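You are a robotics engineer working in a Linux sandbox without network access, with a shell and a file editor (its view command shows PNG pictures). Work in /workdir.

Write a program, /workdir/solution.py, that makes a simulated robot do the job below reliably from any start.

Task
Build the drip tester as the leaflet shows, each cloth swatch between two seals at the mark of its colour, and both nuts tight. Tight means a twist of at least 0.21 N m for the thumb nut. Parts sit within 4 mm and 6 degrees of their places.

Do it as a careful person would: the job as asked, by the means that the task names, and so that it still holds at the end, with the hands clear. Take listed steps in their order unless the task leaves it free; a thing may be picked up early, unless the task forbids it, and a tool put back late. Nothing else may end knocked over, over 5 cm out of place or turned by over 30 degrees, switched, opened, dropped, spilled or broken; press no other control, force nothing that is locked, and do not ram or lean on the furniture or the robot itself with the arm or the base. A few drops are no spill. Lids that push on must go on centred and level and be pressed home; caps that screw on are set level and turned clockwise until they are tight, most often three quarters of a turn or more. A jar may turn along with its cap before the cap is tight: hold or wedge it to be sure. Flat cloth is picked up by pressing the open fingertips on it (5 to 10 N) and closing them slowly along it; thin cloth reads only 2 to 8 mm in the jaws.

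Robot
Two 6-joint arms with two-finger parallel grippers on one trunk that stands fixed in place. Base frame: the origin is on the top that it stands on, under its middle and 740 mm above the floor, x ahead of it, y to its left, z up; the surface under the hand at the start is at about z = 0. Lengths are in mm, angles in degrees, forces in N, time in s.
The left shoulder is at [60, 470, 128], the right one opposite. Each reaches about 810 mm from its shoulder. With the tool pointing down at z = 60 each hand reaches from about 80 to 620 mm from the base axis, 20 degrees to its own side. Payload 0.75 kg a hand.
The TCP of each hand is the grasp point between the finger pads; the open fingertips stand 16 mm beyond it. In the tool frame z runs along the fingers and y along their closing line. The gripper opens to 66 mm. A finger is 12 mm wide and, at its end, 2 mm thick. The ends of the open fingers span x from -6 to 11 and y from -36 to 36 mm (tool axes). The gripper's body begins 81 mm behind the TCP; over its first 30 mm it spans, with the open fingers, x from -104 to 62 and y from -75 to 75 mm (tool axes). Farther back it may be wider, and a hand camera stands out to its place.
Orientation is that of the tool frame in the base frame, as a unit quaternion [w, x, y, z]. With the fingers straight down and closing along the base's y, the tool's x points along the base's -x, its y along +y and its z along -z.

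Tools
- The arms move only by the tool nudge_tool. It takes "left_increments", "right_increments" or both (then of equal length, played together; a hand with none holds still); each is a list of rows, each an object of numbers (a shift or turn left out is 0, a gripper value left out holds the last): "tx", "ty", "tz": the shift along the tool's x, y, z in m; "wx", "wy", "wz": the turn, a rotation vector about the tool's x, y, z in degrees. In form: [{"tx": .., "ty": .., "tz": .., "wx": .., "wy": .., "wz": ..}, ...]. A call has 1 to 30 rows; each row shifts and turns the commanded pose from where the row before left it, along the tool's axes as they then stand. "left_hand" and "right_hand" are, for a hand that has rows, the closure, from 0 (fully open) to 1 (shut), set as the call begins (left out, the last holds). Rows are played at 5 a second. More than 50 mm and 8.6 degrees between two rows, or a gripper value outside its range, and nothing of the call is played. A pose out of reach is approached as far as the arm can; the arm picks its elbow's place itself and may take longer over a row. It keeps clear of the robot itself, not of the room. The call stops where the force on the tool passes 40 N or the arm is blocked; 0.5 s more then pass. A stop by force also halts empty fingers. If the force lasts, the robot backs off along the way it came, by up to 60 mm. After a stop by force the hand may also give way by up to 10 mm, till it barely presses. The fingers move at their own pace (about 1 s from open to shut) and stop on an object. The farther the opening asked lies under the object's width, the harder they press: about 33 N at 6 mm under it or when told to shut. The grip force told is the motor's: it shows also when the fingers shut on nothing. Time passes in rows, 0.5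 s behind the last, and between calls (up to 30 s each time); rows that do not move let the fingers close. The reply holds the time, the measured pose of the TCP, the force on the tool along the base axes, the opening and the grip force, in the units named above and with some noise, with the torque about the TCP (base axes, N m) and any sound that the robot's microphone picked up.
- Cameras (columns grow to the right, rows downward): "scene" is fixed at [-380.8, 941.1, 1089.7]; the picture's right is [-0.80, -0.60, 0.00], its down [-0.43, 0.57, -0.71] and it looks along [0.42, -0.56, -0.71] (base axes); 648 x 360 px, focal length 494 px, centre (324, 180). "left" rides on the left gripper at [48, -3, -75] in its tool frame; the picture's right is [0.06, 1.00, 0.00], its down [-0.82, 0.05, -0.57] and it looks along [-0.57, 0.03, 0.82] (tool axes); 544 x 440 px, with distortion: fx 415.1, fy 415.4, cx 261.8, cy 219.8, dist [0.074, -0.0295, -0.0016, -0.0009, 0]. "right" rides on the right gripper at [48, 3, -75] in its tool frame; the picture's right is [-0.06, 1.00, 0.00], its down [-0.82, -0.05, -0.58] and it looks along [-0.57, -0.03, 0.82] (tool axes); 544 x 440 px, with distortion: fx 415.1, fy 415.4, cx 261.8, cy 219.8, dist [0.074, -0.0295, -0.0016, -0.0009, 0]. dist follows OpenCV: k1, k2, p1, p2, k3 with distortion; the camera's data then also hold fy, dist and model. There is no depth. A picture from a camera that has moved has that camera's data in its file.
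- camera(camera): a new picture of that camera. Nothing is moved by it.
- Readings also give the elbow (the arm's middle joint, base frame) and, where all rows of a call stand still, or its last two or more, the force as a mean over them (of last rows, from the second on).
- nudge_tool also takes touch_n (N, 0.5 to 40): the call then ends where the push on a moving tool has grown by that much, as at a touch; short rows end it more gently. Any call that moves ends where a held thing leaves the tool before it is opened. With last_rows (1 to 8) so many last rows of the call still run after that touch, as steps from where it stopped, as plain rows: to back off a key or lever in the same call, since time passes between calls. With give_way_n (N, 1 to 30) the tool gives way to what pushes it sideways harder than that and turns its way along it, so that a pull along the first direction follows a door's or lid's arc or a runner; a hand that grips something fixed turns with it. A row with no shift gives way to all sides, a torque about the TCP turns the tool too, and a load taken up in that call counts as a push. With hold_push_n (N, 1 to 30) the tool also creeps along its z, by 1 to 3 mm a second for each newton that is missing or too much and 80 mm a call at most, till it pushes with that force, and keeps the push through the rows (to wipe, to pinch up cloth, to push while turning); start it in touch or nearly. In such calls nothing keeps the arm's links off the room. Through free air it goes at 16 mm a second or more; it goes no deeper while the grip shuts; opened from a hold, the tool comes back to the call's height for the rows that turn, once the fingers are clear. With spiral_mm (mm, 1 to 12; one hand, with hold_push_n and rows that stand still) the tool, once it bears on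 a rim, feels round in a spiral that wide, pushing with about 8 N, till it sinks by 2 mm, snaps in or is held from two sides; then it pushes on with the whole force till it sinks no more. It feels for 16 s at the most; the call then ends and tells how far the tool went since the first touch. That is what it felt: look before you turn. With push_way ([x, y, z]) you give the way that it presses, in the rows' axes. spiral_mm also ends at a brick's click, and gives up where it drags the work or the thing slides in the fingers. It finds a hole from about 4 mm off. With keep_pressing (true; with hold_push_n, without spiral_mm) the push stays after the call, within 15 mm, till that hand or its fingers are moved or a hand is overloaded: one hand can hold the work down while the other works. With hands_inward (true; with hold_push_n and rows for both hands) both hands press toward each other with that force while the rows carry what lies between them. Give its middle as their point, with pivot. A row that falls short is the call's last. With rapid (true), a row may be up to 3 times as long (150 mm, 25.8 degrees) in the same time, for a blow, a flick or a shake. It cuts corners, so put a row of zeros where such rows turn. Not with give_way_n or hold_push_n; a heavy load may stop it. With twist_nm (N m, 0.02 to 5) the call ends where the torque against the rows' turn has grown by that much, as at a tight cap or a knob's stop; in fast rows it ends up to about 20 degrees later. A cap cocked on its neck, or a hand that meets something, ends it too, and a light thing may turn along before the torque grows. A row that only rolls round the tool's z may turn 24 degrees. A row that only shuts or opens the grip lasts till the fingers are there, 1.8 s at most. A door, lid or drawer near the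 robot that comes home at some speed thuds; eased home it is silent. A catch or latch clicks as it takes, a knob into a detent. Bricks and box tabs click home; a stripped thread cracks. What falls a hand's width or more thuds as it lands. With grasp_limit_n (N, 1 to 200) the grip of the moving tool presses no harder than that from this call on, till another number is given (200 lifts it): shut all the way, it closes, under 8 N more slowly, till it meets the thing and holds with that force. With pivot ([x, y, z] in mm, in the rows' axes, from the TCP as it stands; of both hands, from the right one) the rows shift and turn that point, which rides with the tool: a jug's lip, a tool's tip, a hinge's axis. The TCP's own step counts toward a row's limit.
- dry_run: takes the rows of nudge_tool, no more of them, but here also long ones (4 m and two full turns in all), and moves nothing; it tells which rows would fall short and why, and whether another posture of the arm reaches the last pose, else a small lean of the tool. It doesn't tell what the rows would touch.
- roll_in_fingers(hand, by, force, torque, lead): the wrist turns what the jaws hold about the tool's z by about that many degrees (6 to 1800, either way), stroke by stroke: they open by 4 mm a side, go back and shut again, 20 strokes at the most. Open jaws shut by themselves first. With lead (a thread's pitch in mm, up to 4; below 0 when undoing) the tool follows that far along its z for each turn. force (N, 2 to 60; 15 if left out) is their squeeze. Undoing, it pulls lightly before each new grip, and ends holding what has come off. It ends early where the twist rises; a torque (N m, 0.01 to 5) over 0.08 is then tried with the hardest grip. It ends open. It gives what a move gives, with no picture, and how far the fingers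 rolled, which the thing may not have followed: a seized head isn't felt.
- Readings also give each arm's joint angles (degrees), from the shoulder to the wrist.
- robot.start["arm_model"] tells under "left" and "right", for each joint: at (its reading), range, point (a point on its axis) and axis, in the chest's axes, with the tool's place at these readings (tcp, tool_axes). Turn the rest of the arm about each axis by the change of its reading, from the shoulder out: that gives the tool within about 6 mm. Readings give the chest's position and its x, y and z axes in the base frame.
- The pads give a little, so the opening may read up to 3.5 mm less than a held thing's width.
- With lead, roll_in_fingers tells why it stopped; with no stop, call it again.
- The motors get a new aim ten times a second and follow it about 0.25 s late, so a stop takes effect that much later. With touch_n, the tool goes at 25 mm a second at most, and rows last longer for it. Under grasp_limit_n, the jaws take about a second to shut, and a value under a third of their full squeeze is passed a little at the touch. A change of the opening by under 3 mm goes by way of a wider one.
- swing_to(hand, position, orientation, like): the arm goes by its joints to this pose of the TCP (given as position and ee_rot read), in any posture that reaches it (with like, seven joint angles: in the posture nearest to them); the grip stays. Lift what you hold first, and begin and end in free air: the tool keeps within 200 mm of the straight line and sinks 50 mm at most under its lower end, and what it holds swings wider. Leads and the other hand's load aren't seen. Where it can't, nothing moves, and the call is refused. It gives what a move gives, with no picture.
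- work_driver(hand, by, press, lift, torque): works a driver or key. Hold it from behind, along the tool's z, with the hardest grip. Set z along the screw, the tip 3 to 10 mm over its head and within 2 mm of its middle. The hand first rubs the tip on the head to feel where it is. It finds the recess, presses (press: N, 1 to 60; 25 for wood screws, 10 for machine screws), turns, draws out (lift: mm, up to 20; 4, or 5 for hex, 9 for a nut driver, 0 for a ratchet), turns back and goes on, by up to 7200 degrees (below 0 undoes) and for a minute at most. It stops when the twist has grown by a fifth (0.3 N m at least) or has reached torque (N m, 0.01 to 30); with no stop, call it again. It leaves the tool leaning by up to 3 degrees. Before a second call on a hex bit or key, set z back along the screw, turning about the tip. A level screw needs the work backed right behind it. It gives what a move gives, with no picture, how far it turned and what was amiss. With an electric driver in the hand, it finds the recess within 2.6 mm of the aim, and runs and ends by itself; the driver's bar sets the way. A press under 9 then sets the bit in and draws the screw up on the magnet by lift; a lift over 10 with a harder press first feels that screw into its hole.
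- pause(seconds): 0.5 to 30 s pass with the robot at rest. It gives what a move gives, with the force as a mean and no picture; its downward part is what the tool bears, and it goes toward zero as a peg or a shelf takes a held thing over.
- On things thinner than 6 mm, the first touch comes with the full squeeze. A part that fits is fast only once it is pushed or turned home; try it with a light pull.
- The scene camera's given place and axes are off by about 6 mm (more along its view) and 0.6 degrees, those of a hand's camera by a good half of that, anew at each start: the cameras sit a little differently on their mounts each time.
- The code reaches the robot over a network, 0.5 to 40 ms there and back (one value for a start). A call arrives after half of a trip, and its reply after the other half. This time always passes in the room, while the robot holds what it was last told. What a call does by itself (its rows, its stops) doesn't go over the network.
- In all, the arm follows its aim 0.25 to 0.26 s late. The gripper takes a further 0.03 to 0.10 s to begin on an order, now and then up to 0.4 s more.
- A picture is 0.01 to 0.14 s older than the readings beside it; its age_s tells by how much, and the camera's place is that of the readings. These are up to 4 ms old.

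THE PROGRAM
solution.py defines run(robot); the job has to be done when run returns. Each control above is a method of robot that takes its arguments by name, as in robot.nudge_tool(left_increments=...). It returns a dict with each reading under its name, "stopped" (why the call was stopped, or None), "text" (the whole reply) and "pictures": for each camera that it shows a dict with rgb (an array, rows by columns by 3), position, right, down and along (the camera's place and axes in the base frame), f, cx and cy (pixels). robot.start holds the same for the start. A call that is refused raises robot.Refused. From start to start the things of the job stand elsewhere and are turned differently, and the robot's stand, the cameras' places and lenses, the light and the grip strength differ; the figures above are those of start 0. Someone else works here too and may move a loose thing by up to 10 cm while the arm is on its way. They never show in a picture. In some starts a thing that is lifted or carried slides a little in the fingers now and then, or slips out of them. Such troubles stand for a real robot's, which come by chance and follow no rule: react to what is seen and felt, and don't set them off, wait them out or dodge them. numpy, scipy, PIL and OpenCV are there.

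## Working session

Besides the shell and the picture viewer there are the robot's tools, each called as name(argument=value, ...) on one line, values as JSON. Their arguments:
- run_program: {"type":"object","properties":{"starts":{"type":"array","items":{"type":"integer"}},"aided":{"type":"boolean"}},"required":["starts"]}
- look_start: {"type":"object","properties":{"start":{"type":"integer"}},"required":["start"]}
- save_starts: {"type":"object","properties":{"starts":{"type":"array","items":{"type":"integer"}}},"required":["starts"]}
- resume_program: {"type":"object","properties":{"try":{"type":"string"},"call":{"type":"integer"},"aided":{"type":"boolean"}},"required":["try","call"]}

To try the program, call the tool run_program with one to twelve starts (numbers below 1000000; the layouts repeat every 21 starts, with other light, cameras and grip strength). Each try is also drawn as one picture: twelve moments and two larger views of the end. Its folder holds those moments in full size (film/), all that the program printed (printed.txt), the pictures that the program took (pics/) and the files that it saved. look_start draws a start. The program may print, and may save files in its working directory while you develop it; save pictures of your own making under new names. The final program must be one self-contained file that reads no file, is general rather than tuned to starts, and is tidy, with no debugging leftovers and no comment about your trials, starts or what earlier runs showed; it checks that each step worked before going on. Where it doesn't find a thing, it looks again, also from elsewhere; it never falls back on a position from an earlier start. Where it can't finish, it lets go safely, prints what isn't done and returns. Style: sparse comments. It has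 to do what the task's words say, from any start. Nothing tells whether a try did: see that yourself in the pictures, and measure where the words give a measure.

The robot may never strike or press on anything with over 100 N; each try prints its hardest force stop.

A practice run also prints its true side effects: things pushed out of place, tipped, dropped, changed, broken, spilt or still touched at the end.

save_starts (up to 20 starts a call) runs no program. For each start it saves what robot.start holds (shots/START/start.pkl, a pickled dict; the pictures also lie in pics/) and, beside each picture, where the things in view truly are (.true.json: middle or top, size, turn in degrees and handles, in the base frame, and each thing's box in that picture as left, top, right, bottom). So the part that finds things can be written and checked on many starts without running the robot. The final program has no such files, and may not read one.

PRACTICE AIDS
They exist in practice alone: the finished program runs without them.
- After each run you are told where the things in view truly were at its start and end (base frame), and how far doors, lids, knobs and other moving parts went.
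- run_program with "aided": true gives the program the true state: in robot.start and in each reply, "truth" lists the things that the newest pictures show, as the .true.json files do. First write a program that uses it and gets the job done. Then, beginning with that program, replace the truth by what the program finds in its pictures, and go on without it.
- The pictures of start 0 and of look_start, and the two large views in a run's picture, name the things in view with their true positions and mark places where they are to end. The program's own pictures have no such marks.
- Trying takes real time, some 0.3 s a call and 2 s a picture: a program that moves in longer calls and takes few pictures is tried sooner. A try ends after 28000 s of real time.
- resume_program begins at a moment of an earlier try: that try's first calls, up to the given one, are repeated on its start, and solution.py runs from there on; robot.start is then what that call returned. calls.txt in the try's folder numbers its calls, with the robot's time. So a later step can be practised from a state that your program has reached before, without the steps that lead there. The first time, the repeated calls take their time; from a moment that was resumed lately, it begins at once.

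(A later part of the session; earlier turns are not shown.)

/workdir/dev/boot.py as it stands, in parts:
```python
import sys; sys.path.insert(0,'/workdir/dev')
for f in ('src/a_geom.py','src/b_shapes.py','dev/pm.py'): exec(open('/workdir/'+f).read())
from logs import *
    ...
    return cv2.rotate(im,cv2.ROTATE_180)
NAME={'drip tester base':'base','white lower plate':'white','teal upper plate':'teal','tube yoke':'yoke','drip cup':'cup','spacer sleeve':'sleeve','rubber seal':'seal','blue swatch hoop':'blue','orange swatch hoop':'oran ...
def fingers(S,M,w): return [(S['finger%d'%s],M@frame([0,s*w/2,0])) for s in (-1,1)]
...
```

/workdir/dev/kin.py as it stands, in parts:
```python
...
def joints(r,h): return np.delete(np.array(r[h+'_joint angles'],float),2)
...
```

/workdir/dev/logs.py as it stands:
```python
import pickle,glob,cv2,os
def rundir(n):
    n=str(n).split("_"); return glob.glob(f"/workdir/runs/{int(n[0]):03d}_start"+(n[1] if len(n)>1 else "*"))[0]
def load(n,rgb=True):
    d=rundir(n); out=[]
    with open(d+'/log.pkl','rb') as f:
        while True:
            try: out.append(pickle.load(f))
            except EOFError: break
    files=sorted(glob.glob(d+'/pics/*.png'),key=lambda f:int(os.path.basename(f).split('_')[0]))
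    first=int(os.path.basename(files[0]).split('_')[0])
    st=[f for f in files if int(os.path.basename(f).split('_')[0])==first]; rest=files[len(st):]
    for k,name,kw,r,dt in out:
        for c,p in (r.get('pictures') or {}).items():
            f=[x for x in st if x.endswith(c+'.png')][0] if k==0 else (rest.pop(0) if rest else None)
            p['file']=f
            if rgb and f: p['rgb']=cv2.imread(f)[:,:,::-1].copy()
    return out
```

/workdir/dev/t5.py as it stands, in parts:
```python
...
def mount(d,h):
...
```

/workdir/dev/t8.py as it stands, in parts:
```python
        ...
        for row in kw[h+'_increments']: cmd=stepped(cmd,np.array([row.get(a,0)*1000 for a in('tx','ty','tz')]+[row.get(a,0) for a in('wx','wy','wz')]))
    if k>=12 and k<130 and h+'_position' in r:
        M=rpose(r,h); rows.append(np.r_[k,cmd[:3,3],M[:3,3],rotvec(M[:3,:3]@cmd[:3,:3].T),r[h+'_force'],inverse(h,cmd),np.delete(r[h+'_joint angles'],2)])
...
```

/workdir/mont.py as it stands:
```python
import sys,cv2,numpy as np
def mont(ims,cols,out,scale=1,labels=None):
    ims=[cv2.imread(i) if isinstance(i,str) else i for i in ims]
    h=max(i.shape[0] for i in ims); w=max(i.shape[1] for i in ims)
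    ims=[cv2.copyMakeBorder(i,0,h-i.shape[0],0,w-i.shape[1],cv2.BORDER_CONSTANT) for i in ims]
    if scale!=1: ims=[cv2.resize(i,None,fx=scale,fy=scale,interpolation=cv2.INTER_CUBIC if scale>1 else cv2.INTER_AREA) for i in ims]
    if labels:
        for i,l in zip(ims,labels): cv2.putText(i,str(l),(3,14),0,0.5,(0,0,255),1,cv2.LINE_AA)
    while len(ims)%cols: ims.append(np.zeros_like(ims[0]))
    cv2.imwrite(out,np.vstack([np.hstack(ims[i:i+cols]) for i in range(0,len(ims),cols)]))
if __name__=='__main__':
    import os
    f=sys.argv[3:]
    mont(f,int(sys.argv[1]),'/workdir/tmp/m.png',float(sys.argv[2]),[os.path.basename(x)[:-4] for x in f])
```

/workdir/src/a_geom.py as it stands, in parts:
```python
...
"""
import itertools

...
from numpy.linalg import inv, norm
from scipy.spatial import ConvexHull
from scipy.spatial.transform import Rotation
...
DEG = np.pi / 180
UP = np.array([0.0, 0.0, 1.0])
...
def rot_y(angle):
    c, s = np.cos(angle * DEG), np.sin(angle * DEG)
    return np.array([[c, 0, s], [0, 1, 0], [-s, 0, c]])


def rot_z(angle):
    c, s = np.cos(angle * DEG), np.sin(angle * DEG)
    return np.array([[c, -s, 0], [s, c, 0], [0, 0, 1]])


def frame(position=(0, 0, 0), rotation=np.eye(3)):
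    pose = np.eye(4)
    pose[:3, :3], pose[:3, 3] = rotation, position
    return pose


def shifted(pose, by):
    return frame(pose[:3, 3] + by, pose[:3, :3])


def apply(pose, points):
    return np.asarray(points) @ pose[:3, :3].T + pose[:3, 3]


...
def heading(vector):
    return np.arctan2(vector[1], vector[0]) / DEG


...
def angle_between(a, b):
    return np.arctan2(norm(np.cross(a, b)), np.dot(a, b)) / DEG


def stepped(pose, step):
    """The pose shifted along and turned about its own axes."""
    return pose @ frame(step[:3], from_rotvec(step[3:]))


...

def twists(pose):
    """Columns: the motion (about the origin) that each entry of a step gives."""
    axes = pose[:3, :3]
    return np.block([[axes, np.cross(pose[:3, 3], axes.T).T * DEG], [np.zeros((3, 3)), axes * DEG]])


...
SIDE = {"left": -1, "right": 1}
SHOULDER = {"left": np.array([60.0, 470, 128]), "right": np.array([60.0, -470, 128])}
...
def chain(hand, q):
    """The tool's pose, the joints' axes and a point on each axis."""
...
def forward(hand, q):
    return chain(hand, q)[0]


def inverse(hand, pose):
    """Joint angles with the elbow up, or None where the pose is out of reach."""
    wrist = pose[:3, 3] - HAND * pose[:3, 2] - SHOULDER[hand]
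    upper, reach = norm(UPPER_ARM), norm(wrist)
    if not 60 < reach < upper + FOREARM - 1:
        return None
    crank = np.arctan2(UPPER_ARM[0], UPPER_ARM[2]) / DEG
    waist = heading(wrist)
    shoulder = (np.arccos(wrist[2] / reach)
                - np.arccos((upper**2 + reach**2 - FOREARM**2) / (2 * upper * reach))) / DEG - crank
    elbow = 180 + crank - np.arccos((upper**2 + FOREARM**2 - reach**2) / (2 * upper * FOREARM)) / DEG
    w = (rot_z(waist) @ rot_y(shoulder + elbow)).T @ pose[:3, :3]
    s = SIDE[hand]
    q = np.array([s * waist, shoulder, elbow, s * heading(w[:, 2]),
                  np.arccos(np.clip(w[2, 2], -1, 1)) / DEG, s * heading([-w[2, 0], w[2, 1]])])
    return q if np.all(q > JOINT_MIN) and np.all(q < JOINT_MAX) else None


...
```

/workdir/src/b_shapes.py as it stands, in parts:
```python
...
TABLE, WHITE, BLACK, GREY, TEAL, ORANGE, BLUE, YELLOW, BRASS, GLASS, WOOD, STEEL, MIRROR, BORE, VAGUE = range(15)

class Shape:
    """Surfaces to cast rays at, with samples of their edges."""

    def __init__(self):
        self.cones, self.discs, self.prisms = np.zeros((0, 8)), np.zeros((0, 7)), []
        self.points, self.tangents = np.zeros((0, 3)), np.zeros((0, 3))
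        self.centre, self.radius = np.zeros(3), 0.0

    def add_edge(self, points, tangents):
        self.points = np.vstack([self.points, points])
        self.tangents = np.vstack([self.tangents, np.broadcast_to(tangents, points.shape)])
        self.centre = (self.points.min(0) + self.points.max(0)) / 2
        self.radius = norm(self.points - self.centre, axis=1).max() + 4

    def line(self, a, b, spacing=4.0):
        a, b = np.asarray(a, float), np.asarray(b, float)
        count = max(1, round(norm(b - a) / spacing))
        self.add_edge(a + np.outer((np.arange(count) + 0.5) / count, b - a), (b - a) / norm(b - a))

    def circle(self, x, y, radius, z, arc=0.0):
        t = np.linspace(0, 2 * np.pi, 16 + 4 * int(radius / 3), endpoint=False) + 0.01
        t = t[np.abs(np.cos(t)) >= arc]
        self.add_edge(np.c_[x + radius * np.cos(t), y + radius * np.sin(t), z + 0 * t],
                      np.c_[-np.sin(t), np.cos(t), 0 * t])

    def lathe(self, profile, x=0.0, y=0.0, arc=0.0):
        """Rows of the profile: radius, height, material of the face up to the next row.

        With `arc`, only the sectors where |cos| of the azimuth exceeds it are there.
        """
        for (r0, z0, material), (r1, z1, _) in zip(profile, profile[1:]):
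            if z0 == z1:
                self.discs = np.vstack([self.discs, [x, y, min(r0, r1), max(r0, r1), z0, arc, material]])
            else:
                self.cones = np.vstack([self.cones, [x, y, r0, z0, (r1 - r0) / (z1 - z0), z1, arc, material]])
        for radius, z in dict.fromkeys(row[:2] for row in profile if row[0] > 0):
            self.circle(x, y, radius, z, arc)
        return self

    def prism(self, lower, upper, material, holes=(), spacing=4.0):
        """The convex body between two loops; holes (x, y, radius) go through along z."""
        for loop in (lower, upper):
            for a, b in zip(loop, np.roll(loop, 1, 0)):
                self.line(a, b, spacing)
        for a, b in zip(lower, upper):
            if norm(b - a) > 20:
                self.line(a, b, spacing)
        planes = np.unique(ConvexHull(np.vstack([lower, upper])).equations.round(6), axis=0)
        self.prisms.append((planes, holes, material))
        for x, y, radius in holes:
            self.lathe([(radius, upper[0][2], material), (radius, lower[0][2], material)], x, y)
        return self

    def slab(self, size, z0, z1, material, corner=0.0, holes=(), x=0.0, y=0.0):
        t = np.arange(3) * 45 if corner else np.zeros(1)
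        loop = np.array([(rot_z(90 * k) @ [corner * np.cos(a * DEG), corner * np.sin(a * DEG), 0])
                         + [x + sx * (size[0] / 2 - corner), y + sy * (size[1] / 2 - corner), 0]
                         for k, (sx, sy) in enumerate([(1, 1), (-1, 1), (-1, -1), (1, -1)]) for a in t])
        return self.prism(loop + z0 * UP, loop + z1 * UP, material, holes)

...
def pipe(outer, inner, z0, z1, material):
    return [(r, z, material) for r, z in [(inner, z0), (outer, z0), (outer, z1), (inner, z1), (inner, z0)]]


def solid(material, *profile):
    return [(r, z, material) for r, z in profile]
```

View /workdir/tmp/m.png

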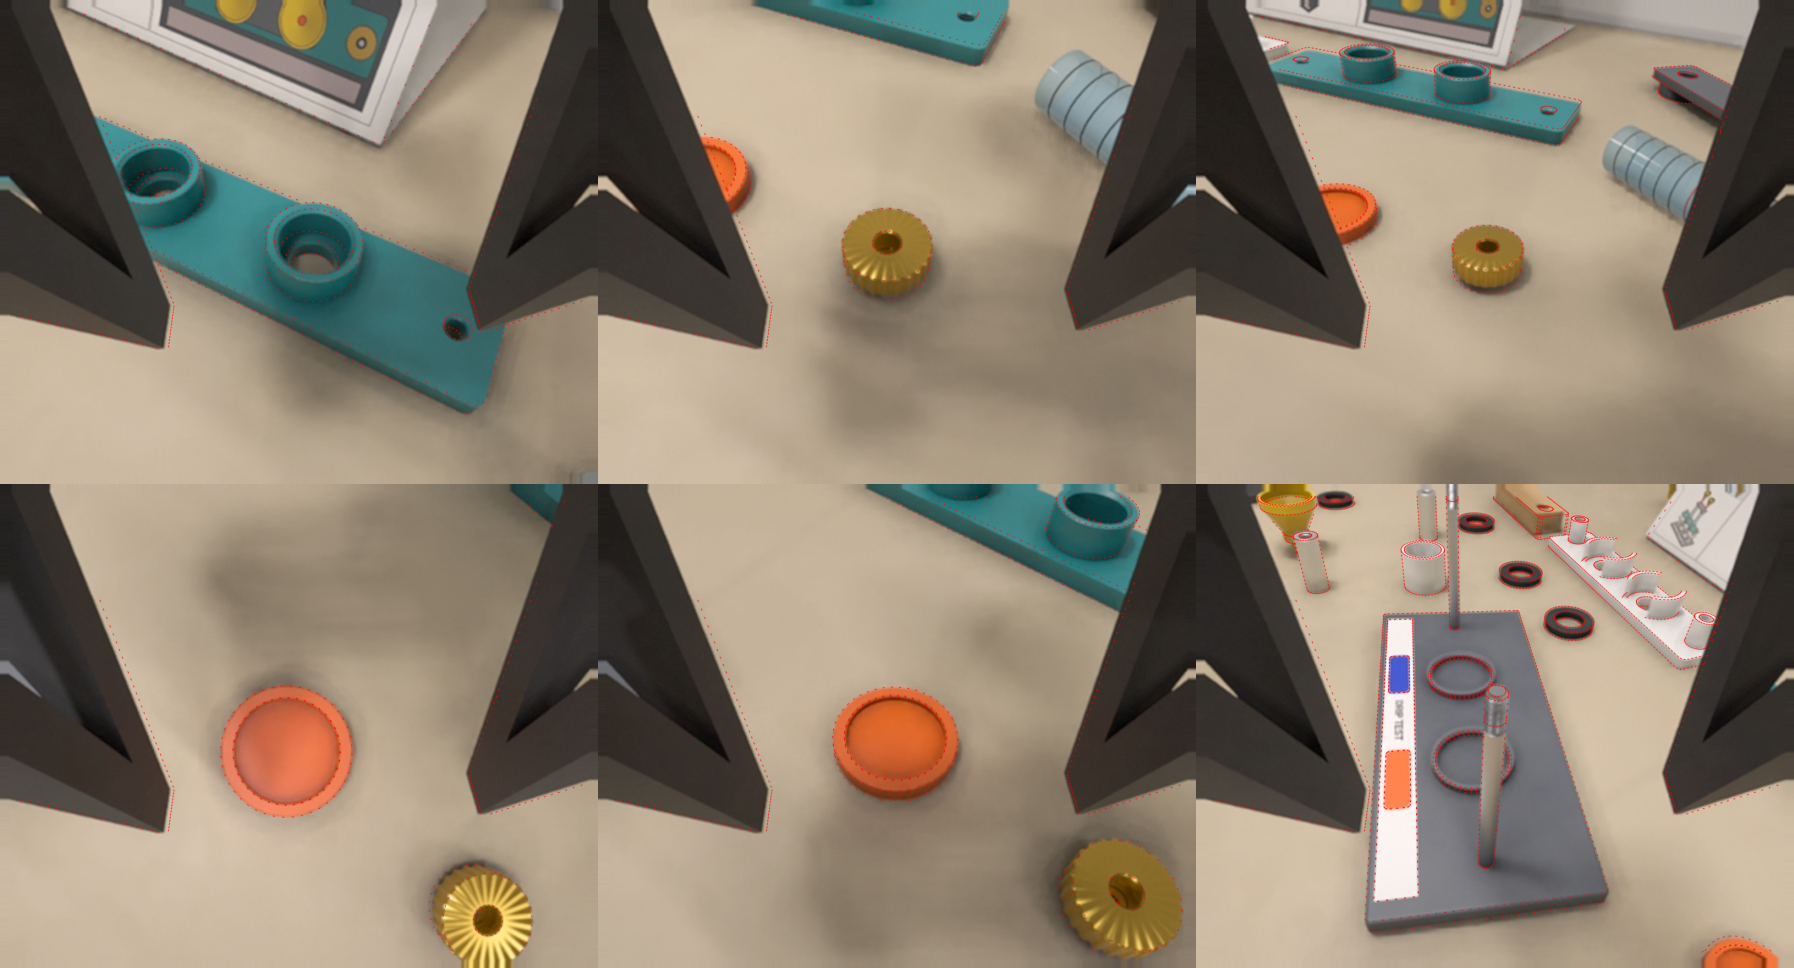

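```bash
cd /workdir; python - <<'E'
s=open('src/a_geom.py').read()
s=s.replace("from scipy.spatial import ConvexHull","from scipy.linalg import block_diag\nfrom scipy.spatial import ConvexHull")
s=s.replace('''def twists(pose):''','''def sphere(points):
    centre = (points.min(0) + points.max(0)) / 2
    return centre, norm(points - centre, axis=1).max()


def hull(points):
    return np.unique(ConvexHull(points).equations.round(6), axis=0)


def outside(planes, points):
    """How far each point lies outside a convex body, at the least."""
    return (planes[:, :3] @ points.T + planes[:, 3:]).max(0)


def twists(pose):''')
s=s.replace('''def inverse(hand, pose):''','''def joint_twists(hand, q):
    _, axes, points = chain(hand, q)
    return np.vstack([np.cross(points, axes).T, axes.T]) * DEG


def gravity(hand, q):
    """The torque (N m) of the arm's own weight on each joint."""
    tool, axes, points = chain(hand, q)
    masses = np.array([(points[1] + points[2]) / 2, (points[2] + points[3]) / 2, apply(tool, [-10, 0, -110])])
    return np.array([axis @ np.cross(masses[first:] - point, -0.0085 * UP).sum(0)
                     for axis, point, first in zip(axes, points, (0, 0, 1, 2, 2, 2))])


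def inverse(hand, pose):''')
open('src/a_geom.py','w').write(s)
s=open('src/b_shapes.py').read()
s=s.replace('''        self.centre, self.radius = np.zeros(3), 0.0
''','''        self.cloud, self.centre, self.radius = np.zeros((0, 3)), np.zeros(3), 0.0
''')
s=s.replace('''        self.centre = (self.points.min(0) + self.points.max(0)) / 2
        self.radius = norm(self.points - self.centre, axis=1).max() + 4

    def line(self, a, b, spacing=4.0):
        a, b = np.asarray(a, float), np.asarray(b, float)
        count = max(1, round(norm(b - a) / spacing))
        self.add_edge(a + np.outer((np.arange(count) + 0.5) / count, b - a), (b - a) / norm(b - a))

    def circle(self, x, y, radius, z, arc=0.0):
        t = np.linspace(0, 2 * np.pi, 16 + 4 * int(radius / 3), endpoint=False) + 0.01
        t = t[np.abs(np.cos(t)) >= arc]
        self.add_edge(np.c_[x + radius * np.cos(t), y + radius * np.sin(t), z + 0 * t],
                      np.c_[-np.sin(t), np.cos(t), 0 * t])
''','''        self.add_cloud(points)

    def add_cloud(self, points):
        cloud = np.vstack([self.cloud, points])
        self.cloud = cloud[np.unique((cloud / 3).round(), axis=0, return_index=True)[1]]
        self.centre, self.radius = sphere(cloud)
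''')
s=s.replace('''                self.cones = np.vstack([self.cones, [x, y, r0, z0, (r1 - r0) / (z1 - z0), z1, arc, material]])
        for radius, z in dict.fromkeys(row[:2] for row in profile if row[0] > 0):
            self.circle(x, y, radius, z, arc)
''','''                self.cones = np.vstack([self.cones, [x, y, r0, z0, (r1 - r0) / (z1 - z0), z1, arc, material]])
                for radius, z in np.linspace((r0, z0), (r1, z1), int(abs(z1 - z0) / 12) + 2)[1:-1]:
                    self.add_cloud(circle(x, y, radius, z, arc)[0])
        for radius, z in dict.fromkeys(row[:2] for row in profile if row[0] > 0):
            self.add_edge(*circle(x, y, radius, z, arc))
''')
s=s.replace('''        for loop in (lower, upper):
            for a, b in zip(loop, np.roll(loop, 1, 0)):
                self.line(a, b, spacing)
        for a, b in zip(lower, upper):
            if norm(b - a) > 20:
                self.line(a, b, spacing)
        planes = np.unique(ConvexHull(np.vstack([lower, upper])).equations.round(6), axis=0)
        self.prisms.append((planes, holes, material))
''','''        height = upper[0][2] - lower[0][2]
        for loop in (lower, upper) if height > 1 else (upper,):
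            for a, b in zip(loop, np.roll(loop, 1, 0)):
                self.add_edge(*line(a, b, spacing))
        for loop in np.linspace(lower, upper, int(height / 20) + 2)[1:-1]:
            self.add_cloud(np.vstack([line(a, b, 20)[0] for a, b in zip(loop, np.roll(loop, 1, 0))]))
        if height > 20:
            for a, b in zip(lower, upper):
                self.add_edge(*line(a, b, spacing))
        self.prisms.append((hull(np.vstack([lower, upper])), holes, material))
''')
s=s.replace('''class Shape:''','''def line(a, b, spacing):
    """Points along a line, and its direction."""
    a, b = np.asarray(a, float), np.asarray(b, float)
    count = max(1, round(norm(b - a) / spacing))
    return a + np.outer((np.arange(count) + 0.5) / count, b - a), np.tile((b - a) / norm(b - a), (count, 1))


def circle(x, y, radius, z, arc=0.0):
    t = np.linspace(0, 2 * np.pi, 16 + 4 * int(radius / 3), endpoint=False) + 0.01
    t = t[np.abs(np.cos(t)) >= arc]
    return np.c_[x + radius * np.cos(t), y + radius * np.sin(t), z + 0 * t], np.c_[-np.sin(t), np.cos(t), 0 * t]


class Shape:''')
s=s.replace("np.broadcast_to(tangents, points.shape)","tangents")
s=s.replace('"""Surfaces to cast rays at, with samples of their edges."""','"""Surfaces to cast rays at, samples of their edges, and a cloud of points to keep clear of."""')
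s=s.rstrip()+'''


def cast(scene, eye, rays):
    """Range, material and index of what each ray meets first among the (shape, pose) pairs or on the table."""
    ranges = eye[2] / np.maximum(-rays[:, 2], 1e-3)
    materials = np.where(on_table(eye + ranges[:, None] * rays), TABLE, VAGUE)
    owners = np.full(len(rays), -1)
    for index, (shape, pose) in enumerate(scene):
        local_eye, local_rays = (eye - pose[:3, 3]) @ pose[:3, :3], rays @ pose[:3, :3]
        centre = shape.centre - local_eye
        near = np.flatnonzero(centre @ centre - np.maximum(local_rays @ centre, 0)**2 < (shape.radius + 3)**2)
        if len(near):
            found, material = shape.cast(local_eye, local_rays[near])
            first = found < ranges[near]
            ranges[near[first]], materials[near[first]], owners[near[first]] = found[first], material[first], index
    return ranges, materials, owners


def on_table(points):
    return (points[:, 0] > -60) & (points[:, 0] < 720) & (np.abs(points[:, 1]) < 720)

'''
open('src/b_shapes.py','w').write(s)
E
cat > src/c_parts.py <<'E'

# ------------------------------------------------------------------- parts

ENDS = (-1, 1)
ROD, STATION, FLOOR, ROD_TOP = 106.6, 40.0, 13.4, 127.0


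def base_shape():
    shape = Shape().slab((260, 116), 0, FLOOR, GREY, 2).slab((241.6, 20.5), FLOOR, FLOOR + 0.1, WHITE, y=-44.2)
    for end, colour in zip(ENDS, (BLUE, ORANGE)):
        shape.slab((42.4, 14.4), FLOOR, FLOOR + 0.2, colour, 2, x=end * 48.3, y=-44.3)
        shape.lathe(solid(MIRROR, (4, FLOOR), (4, ROD_TOP - 1), (3, ROD_TOP), (0, ROD_TOP)), end * ROD)
        shape.lathe(pipe(23.6, 22.1, FLOOR, FLOOR + 2.6, GREY), end * STATION)
    return shape


def pair(x, radius):
    return [(end * x, 0, radius) for end in ENDS]


def white_shape():
    shape = Shape().slab((248, 56), 0, 10, WHITE, 4, pair(STATION, 13.3) + pair(ROD, 5.7))
    for end in ENDS:
        shape.lathe(pipe(9.4, 5.7, 10, 34, WHITE), end * ROD)
        shape.lathe(pipe(27, 22.7, 10, 29.7, WHITE), end * STATION, arc=0.7)
    return shape


def teal_shape():
    shape = Shape().slab((248, 56), 0, 10, TEAL, 4, pair(STATION, 11.7) + pair(ROD, 5.6))
    for end in ENDS:
        shape.lathe(pipe(20, 16.3, 10, 28, TEAL), end * STATION)
    return shape


def yoke_shape():
    shape = Shape().slab((122, 42), 10.7, 17, GREY, 4, pair(STATION, 7.9))
    for end in ENDS:
        shape.lathe(pipe(19.3, 16, 0, 10.7, GREY), end * STATION)
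    return shape


def hoop_shape(colour):
    return Shape().lathe(solid(colour, (0, 4), (18, 4), (18, 0), (22, 0), (22, 8), (18, 8), (18, 4)))


def leaflet_shape():
    corners = np.array([[-210, 0, 0], [210, 0, 0], [210, 150, 0], [-210, 150, 0]])
    return Shape().prism(corners, corners * [1, 0.02, 0] + [0, 142, 260], WHITE, spacing=8)


class Kind:
    """What is known of a sort of thing.

    The fingers close over `width` at the height `grip`, tilted by one of `tilts` (best first) when it is
    built in. `rests` are the angles by which it may lie tipped over.
    """

    def __init__(self, name, shape, colour, count=1, width=0, grip=0, tilts=(), rests=()):
        self.name, self.shape, self.colour, self.count = name, shape, colour, count
        self.width, self.grip, self.tilts, self.rests = width, grip, tilts, rests
        self.round = not shape.prisms
        self.low, self.high = shape.points.min(0), shape.points.max(0)
        self.height = self.high[2]
        self.planes = hull(shape.points)

    def resting(self, tipped):
        """Its pose when it lies on the table, centred over the origin."""
        turned = frame(rotation=rot_y(tipped))
        return shifted(turned, -apply(turned, self.height / 2 * UP) * [1, 1, 0]
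                       - apply(turned, self.shape.points)[:, 2].min() * UP)


BASE = Kind("base", base_shape(), GREY)
LEAFLET = Kind("leaflet", leaflet_shape(), WHITE)
BLOCK = Kind("wooden block", Shape().slab((142, 40), 0, 26, WOOD, 4, pair(48, 8.5)), WOOD)
LOWER = Kind("white plate", white_shape(), WHITE, 1, 56, 6, (10, 0, 20, 30, 40))
UPPER = Kind("teal plate", teal_shape(), TEAL, 1, 56, 6, (10, 0, 20, 30, 40))
YOKE = Kind("yoke", yoke_shape(), GREY, 1, 42, 14, (20, 10, 30, 0, 40, 50))
FUNNEL = Kind("funnel", Shape().lathe(solid(YELLOW, (3, 0), (5.5, 0), (5.5, 13.5), (11.4, 13.5), (11.4, 21.5), (26, 48),
                                            (26, 56), (23, 56), (23, 48), (4, 17.5), (3, 0))),
              YELLOW, 2, 52, 52, (20, 30, 10, 40, 50), (68,))
TUBE = Kind("tube", Shape().lathe(pipe(15, 12.5, 0, 120, GLASS)), GLASS, 2, 30, 92, (0, 10, 20), (90,))
CUP = Kind("cup", Shape().lathe(solid(WHITE, (0, 0), (20, 0), (20, 36), (17, 36), (17, 3), (0, 3))),
           WHITE, 2, 40, 26, (10, 0, 20, 30, 40), (90, 180))
SEAL = Kind("seal", Shape().lathe(pipe(22, 13.5, 0, 8, BLACK)), BLACK, 4, 44, 6, (10, 0, 20, 30))
BLUE_HOOP = Kind("blue hoop", hoop_shape(BLUE), BLUE, 1, 44, 6, (10, 0, 20, 30))
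ORANGE_HOOP = Kind("orange hoop", hoop_shape(ORANGE), ORANGE, 1, 44, 6, (10, 0, 20, 30))
NUT = Kind("nut", Shape().lathe(solid(BRASS, (4.7, 0), (13.5, 0), (15, 2), (15, 14.5), (14, 15.5), (4.7, 15.5), (4.7, 0))),
           BRASS, 2, 30, 8, (0,), (90,))
SLEEVE = Kind("sleeve", Shape().lathe([(5, 0, STEEL), (10, 0, MIRROR), (10, 50, STEEL), (5, 50, BORE), (5, 0, BORE)]),
              STEEL, 2, 20, 36, (10, 0, 20, 30), (90,))
KINDS = (BASE, LEAFLET, LOWER, UPPER, BLOCK, YOKE, FUNNEL, TUBE, CUP, SEAL, BLUE_HOOP, ORANGE_HOOP, NUT, SLEEVE)

# --------------------------------------------------------- the robot's body

OPEN = 65.9
ARM_FOOT = Shape().lathe(solid(VAGUE, (105, 0), (105, 15), (75, 15), (65, 100), (50, 180), (0, 180)))
POLE = Shape().lathe(solid(VAGUE, (50, 0), (50, 20), (22, 40), (22, 600), (0, 600)))
FIXTURES = [(ARM_FOOT, frame(shoulder * [1, 1, 0])) for shoulder in SHOULDER.values()] + [(POLE, frame())]
FINGER_OUTLINE = np.array([[17, 19.8, -25], [8.88, 1.67, 16], [8.88, 0.07, 16], [-1.08, 0, 16], [-15.8, 4.07, -25]])


def finger_shape(side):
    """What a finger hides from its own camera."""
    corners = np.vstack([FINGER_OUTLINE[1:4], [[22, 30.7, -50], [-24.6, 6.5, -50], [24, 5, -50], [-20, 70, -50],
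                                               [15, 70, -50]]]) * [1, side, 1]
    shape = Shape()
    shape.add_cloud(corners)
    shape.prisms.append((hull(corners), (), VAGUE))
    return shape


FINGERS = {side: finger_shape(side) for side in ENDS}
MOUNT = {hand: frame([48, 3 * s, -74.5], rot_z(3.45 * s) @ rot_y(-35.1) @ rot_z(90)) for hand, s in SIDE.items()}

E
cat > src/d_vision.py <<'E'

# ---------------------------------------------------------------- pictures

# For each material, the least and the most of log(red/green), log(blue/green) and log(brightness),
# with the table's colour as the unit.
TONES = np.array([
    [[-0.03, -0.06, -0.9], [0.04, 0.05, 0.4]],  # TABLE
    [[-0.14, 0.09, -0.5], [-0.04, 0.26, 0.8]],  # WHITE
    [[-0.20, -0.03, -4.0], [0.04, 0.30, -1.0]],  # BLACK
    [[-0.17, 0.15, -1.2], [-0.07, 0.29, -0.25]],  # GREY
    [[-3.00, 0.00, -2.5], [-0.45, 0.40, 0.3]],  # TEAL
    [[0.38, -2.00, -2.0], [2.00, 0.10, 0.5]],  # ORANGE
    [[-1.00, 0.60, -2.0], [0.20, 3.00, 0.3]],  # BLUE
    [[0.00, -4.00, -2.2], [0.40, -0.50, 0.4]],  # YELLOW
    [[-0.08, -4.00, -2.5], [0.50, -0.25, 0.6]],  # BRASS
    [[-0.40, 0.08, -1.1], [-0.18, 0.36, 0.3]],  # GLASS
    [[0.11, -0.45, -1.2], [0.35, -0.08, 0.3]],  # WOOD
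    [[-0.16, 0.10, -0.8], [-0.05, 0.30, 0.8]],  # STEEL
    [[-0.16, -0.08, -1.5], [0.06, 0.28, 0.8]],  # MIRROR
    [[-0.25, -0.20, -4.0], [0.20, 0.35, -0.5]],  # BORE
    [[-9.00, -9.00, -9.0], [9.00, 9.00, 9.0]],  # VAGUE
], np.float32)
TONE_BLUR = np.array([0.04, 0.05, 0.25], np.float32)
ALIKE = np.all((TONES.mean(1)[:, None] > TONES[:, 0]) & (TONES.mean(1)[:, None] < TONES[:, 1]), axis=2)
DISTINCT = ~(ALIKE | ALIKE.T)
BORDER = 12


def tones(colours, table):
    red, green, blue = np.moveaxis(np.log(colours * (200 / table).astype(np.float32) + 10), -1, 0)
    return red - green, blue - green, (red + green + blue) / 3 - np.float32(np.log(210))


def table_colour(colours, guess):
    """The colour of those pixels that share the guess's hue, if there are enough of them."""
    red, blue, bright = tones(colours, guess)
    table = (np.abs(red) < 0.04) & (np.abs(blue) < 0.06) & (bright > -0.8)
    return np.median(colours[table], axis=0) if table.mean() > 0.05 else guess


class View:
    """A hand's picture, freed of distortion, with the readings that go with it."""

    def __init__(self, picture, arm):
        self.arm, self.q, self.width = arm, arm.q, arm.width
        self.lens = np.array([[picture["f"], 0, picture["cx"]], [0, picture["fy"], picture["cy"]], [0, 0, 1]])
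        self.size = np.array(picture["rgb"].shape[1::-1])
        maps = cv2.initUndistortRectifyMap(self.lens, np.array(picture["dist"]), None, self.lens,
                                           tuple(self.size.tolist()), cv2.CV_32FC1)
        rgb = cv2.remap(np.ascontiguousarray(picture["rgb"]), *maps, cv2.INTER_CUBIC, borderMode=cv2.BORDER_REPLICATE)
        self.image = cv2.GaussianBlur(rgb.astype(np.float32), (0, 0), 0.7)
        self.suits = None

    def grade(self, table):
        """Works out how well each pixel suits each material, from 0 to 255."""
        channels = tones(self.image, table)
        self.suits = np.empty((len(TONES), *self.image.shape[:2]), np.uint8)
        for material, (low, high) in enumerate(TONES):
            off = [np.maximum(a - c, c - b) / blur for c, a, b, blur in zip(channels, low, high, TONE_BLUR)]
            self.suits[material] = 255 * np.clip(1 - np.maximum(np.maximum(off[0], off[1]), off[2]), 0, 1)

    def suit(self, materials, pixels):
        u, v = (np.clip(pixels[..., k] + 0.5, 0, self.size[k] - 1).astype(int) for k in (0, 1))
        return self.suits[materials, v, u] / np.float32(255)

    def shows(self, pixels):
        return np.all((pixels > BORDER) & (pixels < self.size - BORDER), axis=-1)

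    def project(self, camera, points):
        local = (points - camera[:3, 3]) @ camera[:3, :3]
        return (local @ self.lens.T)[..., :2] / np.maximum(local[..., 2:], 1)

    def trace(self, camera, points, tangents):
        """The pixels of edge samples and the edges' normals there."""
        pixels = self.project(camera, points)
        along = self.project(camera, points + 0.1 * tangents) - pixels
        return pixels, np.c_[along[:, 1], -along[:, 0]] / (norm(along, axis=1)[:, None] + 1e-12)

    def rays(self, camera, pixels):
        rays = np.c_[pixels, np.ones(len(pixels))] @ inv(self.lens).T @ camera[:3, :3].T
        return rays / norm(rays, axis=1)[:, None]

    def rates(self, camera, points, normals):
        """How far a twist moves each point's pixel along its normal."""
        local = (points - camera[:3, 3]) @ camera[:3, :3]
        depth = np.maximum(local[:, 2:], 1)
        across = normals * np.diag(self.lens)[:2] / depth
        shift = np.c_[across, -(across * local[:, :2] / depth).sum(1)] @ camera[:3, :3].T
        return np.c_[shift, np.cross(points, shift)]

    def search(self, pixels, normals, sides, radius):
        """The offset of the likeliest edge along each normal, and how far it is to be trusted."""
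        offsets = np.arange(-np.ceil(radius) - 2.5, np.ceil(radius) + 2.6, 0.5)
        spots = (pixels[:, None] + offsets[:, None] * normals[:, None]).astype(np.float32)
        colours = cv2.remap(self.image, spots[..., 0], spots[..., 1], cv2.INTER_CUBIC, borderMode=cv2.BORDER_REPLICATE)
        slope = norm(colours[:, 5:-3] - colours[:, 3:-5], axis=2)
        before, middle, after = slope[:, :-2], slope[:, 1:-1], slope[:, 2:]
        trust = (np.clip((middle - 2.5) / 7, 0, 1) * ((middle >= before) & (middle > after))
                 * (0.1 + 0.9 * self.suit(sides[:, :1], spots[:, :-10]))
                 * (0.1 + 0.9 * self.suit(sides[:, 1:], spots[:, 10:])))
        offsets = offsets[5:-5]
        best = np.arange(len(pixels)), np.argmax(trust * np.minimum(middle, 50)**0.5 * np.exp(-(offsets / radius)**2), 1)
        bend = np.minimum(before[best] - 2 * middle[best] + after[best], -1e-6)
        return offsets[best[1]] + np.clip(0.25 * (before[best] - after[best]) / bend, -0.5, 0.5), trust[best]


def visible_edges(view, camera, scene, everywhere=False):
    """Points, tangents and the materials to either side of the edges that the scene's first shape shows."""
    shape, pose = scene[0]
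    points, tangents = shape.edges(apply(inv(pose), camera[:3, 3]))
    places = apply(pose, points)
    pixels, normals = view.trace(camera, places, tangents @ pose[:3, :3].T)
    keep = np.flatnonzero(((places - camera[:3, 3]) @ camera[:3, 2] > 30) & (view.shows(pixels) | everywhere))
    keep = keep[np.linspace(0, len(keep) - 1, min(len(keep), 500)).astype(int)]
    beside = np.vstack([pixels[keep] + offset * normals[keep] for offset in (-2, -0.15, 0.15, 2)])
    ranges, materials, owners = (a.reshape(4, -1) for a in cast(scene, camera[:3, 3], view.rays(camera, beside)))
    beyond = ranges[1:3] - norm(places[keep] - camera[:3, 3], axis=1)
    seen = (beyond.min(0) > -2) & np.any((owners[1:3] == 0) & (beyond < 3), axis=0)
    seen &= (materials[0] == materials[1]) & (materials[2] == materials[3]) & np.all(materials != VAGUE, axis=0)
    return points[keep[seen]], tangents[keep[seen]], materials[1:3, seen].T


# ------------------------------------------------------------------ belief

class Belief:
    """A Kalman filter over the arms' errors and the poses of the things."""

    def __init__(self):
        self.x, self.cov = np.zeros(0), np.zeros((0, 0))

    def add(self, sigmas):
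        self.x = np.r_[self.x, np.zeros(len(sigmas))]
        self.cov = block_diag(self.cov, np.diag(np.square(sigmas)))
        return slice(len(self.x) - len(sigmas), len(self.x))

    def loosen(self, slot, sigmas, keep=1.0):
        self.x[slot] *= keep
        self.cov[slot] *= keep
        self.cov[:, slot] *= keep
        self.cov[slot, slot] += np.diag(np.square(sigmas))


class Thing:
    """A thing on the table, in a hand or on the base: `parent` is None, the arm or the base."""

    def __init__(self, belief, kind):
        self.belief, self.kind, self.slot = belief, kind, belief.add(np.zeros(6))
        self.parent, self.anchor, self.offset = None, frame(), frame()
        self.lost, self.dropped, self.agreement = False, False, 0.0

    def put(self, parent, anchor, offset, sigmas):
        """The sigmas tell how far it may be shifted along and turned about the anchor's axes."""
        self.parent, self.anchor, self.offset = parent, anchor, offset
        self.belief.loosen(self.slot, sigmas, keep=0)

    @property
    def hinge(self):
        own = stepped(self.anchor, self.belief.x[self.slot])
        return self.parent.pose @ own if self.parent else own

    @property
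    def pose(self):
        return self.hinge @ self.offset

    def motion(self):
        """Columns: the twist that each entry of the belief gives it."""
        motion = self.parent.motion() if self.parent else np.zeros((6, len(self.belief.x)))
        motion[:, self.slot] += twists(self.hinge)
        return motion


class Hand:
    """Where a hand and its camera truly are, given the readings of the joints."""

    SLACK = np.array([0.7, 0.7, 0.7, 0.2, 0.2, 0.2])

    def __init__(self, belief, name):
        self.belief, self.name = belief, name
        self.joints = belief.add([1.5, 1, 1, 2.2, 1.6, 2.2, 0.15, 0.3, 0.5, 0.5])
        self.flange = belief.add([0.7, 0.7, 0.7, 0.3, 0.3, 0.3])
        self.slack = belief.add(self.SLACK)
        self.mount = belief.add([2.5, 2.5, 4.5, 0.25, 0.25, 0.25])
        self.q, self.last_seen, self.width, self.table, self.held = np.zeros(6), np.zeros(6), OPEN, None, None

    def bends(self, q):
        """How the joints' zero errors and their give under the arm's weight add to the readings."""
        return np.c_[np.eye(6), np.diag(gravity(self.name, q))[:, 1:5]]

    def pose_at(self, q):
        x = self.belief.x
        return stepped(forward(self.name, q + self.bends(q) @ x[self.joints]), x[self.flange] + x[self.slack])

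    def joints_for(self, pose):
        """The readings at which the tool truly has this pose, or None."""
        x = self.belief.x
        q = inverse(self.name, pose @ inv(stepped(frame(), x[self.flange] + x[self.slack])))
        return None if q is None else q - self.bends(q - x[self.joints][:6]) @ x[self.joints]

    @property
    def pose(self):
        return self.pose_at(self.q)

    @property
    def camera(self):
        return self.pose @ stepped(MOUNT[self.name], self.belief.x[self.mount])

    def motion(self):
        motion, bends = np.zeros((6, len(self.belief.x))), self.bends(self.q)
        motion[:, self.joints] = joint_twists(self.name, self.q + bends @ self.belief.x[self.joints]) @ bends
        motion[:, self.flange] = motion[:, self.slack] = twists(self.pose)
        return motion

    def camera_motion(self):
        motion = self.motion()
        motion[:, self.mount] = twists(self.camera)
        return motion

    def fingers(self):
        pose = self.pose
        return [(shape, pose @ frame([0, side * self.width / 2, 0])) for side, shape in FINGERS.items()]

    def age(self):
        """What the model of the arm misses stays much the same only over short moves."""
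        keep = 0.98 * np.exp(-norm(self.q - self.last_seen) / 40)
        self.belief.loosen(self.slack, self.SLACK * np.sqrt(1 - keep**2), keep)
        self.last_seen = self.q


class Fit:
    """Moves the belief till a thing's edges lie on those in a picture."""

    def __init__(self, view, thing):
        self.view, self.thing, self.belief = view, thing, thing.belief
        self.prior = self.belief.x.copy()
        self.link = thing.motion() - view.arm.camera_motion()
        self.gain = self.belief.cov @ self.link.T
        self.spread = self.link @ self.gain
        self.information, self.count, self.agreement = np.zeros((6, 6)), 0, 0.0
        self.unsettled = self.spread

    def placed(self, edges):
        camera, pose = self.view.arm.camera, self.thing.pose
        points = apply(pose, edges[0])
        return (camera, points, *self.view.trace(camera, points, edges[1] @ pose[:3, :3].T))

    def slide(self, edges):
        """Tries all likely shifts in the picture, takes the best and gives its score."""
        keep = np.flatnonzero(DISTINCT[tuple(edges[2].T)])
        if len(keep) < 6:
            return 0.0
        edges = [a[keep[::len(keep) // 90 + 1]] for a in edges]
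        view, sides = self.view, edges[2]
        camera, points, pixels, normals = self.placed(edges)
        middle = points[np.argsort(norm(pixels - view.size / 2, axis=1))[:len(points) // 2]].mean(0)
        rates = view.rates(camera, np.array([middle, middle]), np.eye(2))
        scatter = rates @ self.spread @ rates.T + 0.01 * np.eye(2)
        ways = self.gain @ rates.T @ inv(scatter)
        self.unsettled = self.spread - self.link @ ways @ rates @ self.spread
        variances, axes = np.linalg.eigh(scatter)
        sigmas = np.minimum(np.sqrt(variances), 120)
        step = max(1.5, np.sqrt(sigmas.prod() / 80))
        grid = np.array(list(itertools.product(*(np.arange(-n, n + 1) * step for n in (3.5 * sigmas / step).round()))))
        oddness = norm(grid / np.maximum(sigmas, step / 2), axis=1)
        shifts, oddness = grid[oddness < 3.6] @ axes.T, oddness[oddness < 3.6]
        moves = np.array([twist[:3] + np.cross(twist[3:], points) for twist in (self.link @ ways).T])
        spots = view.project(camera, points + np.tensordot(shifts, moves, 1))
        reach = max(2, step) * normals
        match = view.suit(sides[:, 0], spots - reach) * view.suit(sides[:, 1], spots + reach)
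        scores = np.where(view.shows(spots), match, 0.2).mean(1) * (1 - 0.01 * oddness**2)
        self.belief.x = self.prior + ways @ shifts[scores.argmax()]
        return scores.max()

    def settle(self, edges):
        if len(edges[0]) < 6:
            self.count, self.agreement = 0, 0.0
            return
        view, sides = self.view, edges[2]
        telling = DISTINCT[tuple(sides.T)]
        camera, points, pixels, normals = self.placed(edges)
        noise = np.hypot(0.5, 0.25 * view.lens[0, 0] / norm(points - camera[:3, 3], axis=1))
        rates = view.rates(camera, points, normals)
        doubt = np.sqrt(np.abs((rates @ self.unsettled * rates).sum(1)).max())
        least = 2.2 * np.median(noise) + 0.7
        for radius in np.geomspace(np.clip(2.5 * doubt, least + 1.5, 16), least, 5):
            offsets, trust = view.search(pixels, normals, sides, radius)
            weights = (trust * np.where(telling, 1, 0.4 * min(1, 4 / radius)**2) * view.shows(pixels)
                       / (1 + (2 * offsets / radius)**2)**2 / noise**2 * min(0.5, 40 / len(points)))
            self.information = rates.T @ (rates * weights[:, None])
            pull = rates.T @ (weights * offsets) + self.information @ self.link @ (self.belief.x - self.prior)
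            self.pull = np.linalg.solve(np.eye(6) + self.information @ self.spread, pull)
            self.belief.x = self.prior + self.gain @ self.pull
            camera, points, pixels, normals = self.placed(edges)
            rates = view.rates(camera, points, normals)
        offsets, trust = view.search(pixels, normals, sides, least)
        self.count = telling.sum()
        self.agreement = np.sum(telling & (trust > 0.25) & (np.abs(offsets) < 0.8 * least)) / max(self.count, 1)
        self.unsettled = np.linalg.solve(np.eye(6) + self.spread @ self.information, self.spread)

    def surprise(self):
        """How many sigmas the fit lies from what was believed."""
        return np.sqrt(abs(self.pull @ self.spread @ self.pull))

    def vagueness(self):
        """How well the fit tells where the thing is, seen from the camera."""
        rates = np.c_[np.eye(3), np.cross(self.thing.pose[:3, 3], np.eye(3))]
        return np.sqrt(np.linalg.eigvalsh(rates @ self.unsettled @ rates.T).max())

    def accept(self):
        learnt = np.linalg.solve(np.eye(6) + self.information @ self.spread, self.information)
        cov = self.belief.cov - self.gain @ learnt @ self.gain.T
        self.belief.cov = (cov + cov.T) / 2
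        self.thing.agreement, self.thing.lost = self.agreement, False

    def reject(self):
        self.belief.x = self.prior.copy()

E
cat > src/e_world.py <<'E'

# ------------------------------------------------------------------- world

class World:
    """The things that have been seen so far."""

    def __init__(self):
        self.belief, self.things, self.spare = Belief(), [], None

    def all_of(self, kind):
        return [thing for thing in self.things if thing.kind is kind]

    def missing(self):
        return [kind for kind in KINDS if sum(not thing.lost for thing in self.all_of(kind)) < kind.count]

    def scene(self, view, first=None):
        shown = [first] * (first is not None) + [t for t in self.things if t is not first and not t.lost]
        return [(thing.kind.shape, thing.pose) for thing in shown] + view.arm.fingers() + FIXTURES

    def edges(self, view, thing):
        return visible_edges(view, view.arm.camera, self.scene(view, thing))

    def calibrate(self, arm, views):
        """Finds the table's colour and, from the fingers' outline, how the camera sits on its mount."""
        colours = np.vstack([view.image[::6, ::6].reshape(-1, 3) for view in views])
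        warm = (colours[:, 1] > 70) & (colours[:, 0] > 1.12 * colours[:, 2])
        arm.table = table_colour(colours, np.median(colours[warm if warm.mean() > 0.2 else ...], axis=0))
        blend = copy.copy(views[0])
        blend.image = np.median([view.image for view in views], axis=0)
        blend.grade(arm.table)
        pieces = [line(*(FINGER_OUTLINE[[k, k + 1]] + [0, views[0].width / 2, 0])[::side] * [1, side, 1], spacing)
                  for side in ENDS for k, spacing in ((0, 1.5), (2, 0.7), (3, 1.5))]
        points, tangents = (np.vstack(a) for a in zip(*pieces))
        edges = points, tangents, np.tile([TABLE, BLACK], (len(points), 1))
        fingers = Thing(self.belief, None)
        fingers.put(arm, frame(), frame(), np.zeros(6))
        fit = Fit(blend, fingers)
        fit.slide(edges)
        fit.settle(edges)
        fit.settle(edges)
        fit.accept()
        return fit.agreement > 0.6

    def see(self, view, sought=()):
        """Brings the belief up to date with a picture, and looks for what is sought or missing."""
        arm = view.arm
        arm.q, arm.width = view.q, view.width
        arm.age()
        arm.table = (arm.table + table_colour(view.image[::6, ::6].reshape(-1, 3), arm.table)) / 2
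        view.grade(arm.table)
        for thing in self.things:
            thing.agreement = None
            self.belief.loosen(thing.slot, self.freedom(thing) * (0.12 if thing is arm.held else 0.015))
        camera = arm.camera
        shown = {thing: view.shows(view.project(camera, apply(thing.pose, thing.kind.shape.cloud))).sum()
                 / norm(thing.pose[:3, 3] - camera[:3, 3]) for thing in self.things if not thing.lost}
        for thing in sorted(shown, key=lambda t: (t is not arm.held, t.kind is LEAFLET, -shown[t])):
            if shown[thing] and norm(thing.pose[:3, 3] - camera[:3, 3]) < 650 + thing.kind.high[0]:
                self.track(view, thing)
        self.discover(view, [kind for kind in KINDS if kind in sought or kind in self.missing()])
        view.suits = None

    def freedom(self, thing):
        """How far a thing may have been knocked, along and about the axes of its anchor."""
        turn = 0 if thing.kind.round else 1
        if isinstance(thing.parent, Hand):
            return np.array([4, 0.7, 4, 1.5, 8, 2])
        if thing.parent:
            return np.array([2, 2, 1.5, 1.5, 1.5, turn])
        if thing.kind is FUNNEL or thing.dropped or thing.offset[2, 2] < 0.9:
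            return np.array([6, 6, 3, 3, 3, 6])
        return np.array([6, 6, 0, 0, 0, 3 * turn])

    def match(self, view, thing, edges):
        fit = Fit(view, thing)
        before = view.project(view.arm.camera, apply(thing.pose, edges[0]))
        fit.slide(edges)
        fit.settle(edges)
        if np.abs(view.project(view.arm.camera, apply(thing.pose, edges[0])) - before).max() > 5:
            fit.settle(self.edges(view, thing))
        return fit

    def track(self, view, thing):
        edges = self.edges(view, thing)
        if DISTINCT[tuple(edges[2].T)].sum() < 8:
            return
        fit = self.match(view, thing, edges)
        if fit.agreement >= 0.75 and fit.surprise() < 5:
            return fit.accept()
        tight = fit.agreement if fit.count >= 8 and fit.surprise() < 5 else 0
        found, cov = self.belief.x, self.belief.cov.copy()
        fit.reject()
        self.belief.loosen(thing.slot, self.freedom(thing))
        loose = self.match(view, thing, edges)
        if loose.agreement >= max(0.6, tight + 0.12) and loose.count >= 14:
            return loose.accept()
        self.belief.x, self.belief.cov = found, cov
        if tight >= 0.5:
            return fit.accept()
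        fit.reject()
        thing.agreement = fit.agreement
        near = norm(thing.pose[:3, 3] - view.arm.camera[:3, 3]) < 500
        if not thing.parent and near and fit.count >= (20 if thing.kind.round else 60) and fit.agreement < 0.3:
            thing.lost = True

    def unexplained(self, view):
        """The pixels that should show the bare table."""
        camera, (width, height) = view.arm.camera, view.size
        pixels = np.mgrid[1.5:width:4, 1.5:height:4].T.reshape(-1, 2)
        ranges, materials, _ = cast(self.scene(view), camera[:3, 3], view.rays(camera, pixels))
        bare = ((materials == TABLE) & (ranges < 700)).reshape(-1, len(np.arange(1.5, width, 4))).astype(np.uint8)
        return cv2.erode(cv2.resize(bare, (width, height), interpolation=cv2.INTER_NEAREST), np.ones((5, 5))) > 0

    def discover(self, view, kinds):
        bare = self.unexplained(view) if kinds else None
        for kind in kinds:
            while any(self.adopt(view, kind, seeds) for seeds in self.candidates(view, kind, bare)):
                bare = self.unexplained(view)

    def candidates(self, view, kind, bare):
        """For each patch of the kind's colour, poses from which to start a fit."""
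        camera = view.arm.camera
        size = kind.high - kind.low
        patches = cv2.morphologyEx(((view.suits[kind.colour] > 128) & bare).astype(np.uint8), cv2.MORPH_OPEN, np.ones((2, 2)))
        _, labels, stats, _ = cv2.connectedComponentsWithStats(cv2.morphologyEx(patches, cv2.MORPH_CLOSE, np.ones((3, 3))))
        by_table = cv2.dilate(view.suits[TABLE], np.ones((7, 7))) > 200

        def dropped(mask, height):
            rays = view.rays(camera, np.argwhere(mask)[:, ::-1])
            return camera[:3, 3] + rays * ((camera[2, 3] - height) / np.maximum(-rays[:, 2:], 0.05))

        for label in 1 + np.argsort(-stats[1:, cv2.CC_STAT_AREA])[:8]:
            if stats[label, cv2.CC_STAT_AREA] < 25:
                break
            patch = labels == label
            level = kind.height * (1 if kind is SLEEVE else 0.55) if kind.round else 7 * (kind is not LEAFLET)
            middle = dropped(patch, level).mean(0)
            area = stats[label, cv2.CC_STAT_AREA] * (norm(middle - camera[:3, 3]) / view.lens[0, 0])**2
            if area < 0.15 * min(size[0] * size[1], 40000) or area > 4 * size[0] * max(size[1:]):
                continue
            if kind.round:
                yield self.round_seeds(kind, lambda height: dropped(patch, height).mean(0))
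            else:
                yield self.straight_seeds(kind, middle, dropped(patch & by_table, level))

    def round_seeds(self, kind, middle_at):
        fallen = kind is FUNNEL or any(thing.lost and thing.dropped for thing in self.all_of(kind))
        seeds = []
        for tipped in (0, *kind.rests) if fallen else (0,):
            lying = 0 < tipped < 180
            middle = middle_at(kind.width / 2 if lying else kind.height * (1 if kind is SLEEVE else 0.55))
            sigma = 5 + 0.15 * kind.height
            sigmas = [sigma, sigma, 2.5 * fallen, 2 * fallen, 4 * fallen, 10 * lying]
            seeds += [(frame(middle * [1, 1, 0], rot_z(yaw)), kind.resting(tipped), sigmas)
                      for yaw in (range(0, 360, 20) if lying else (0,))]
        return seeds

    def straight_seeds(self, kind, middle, rim):
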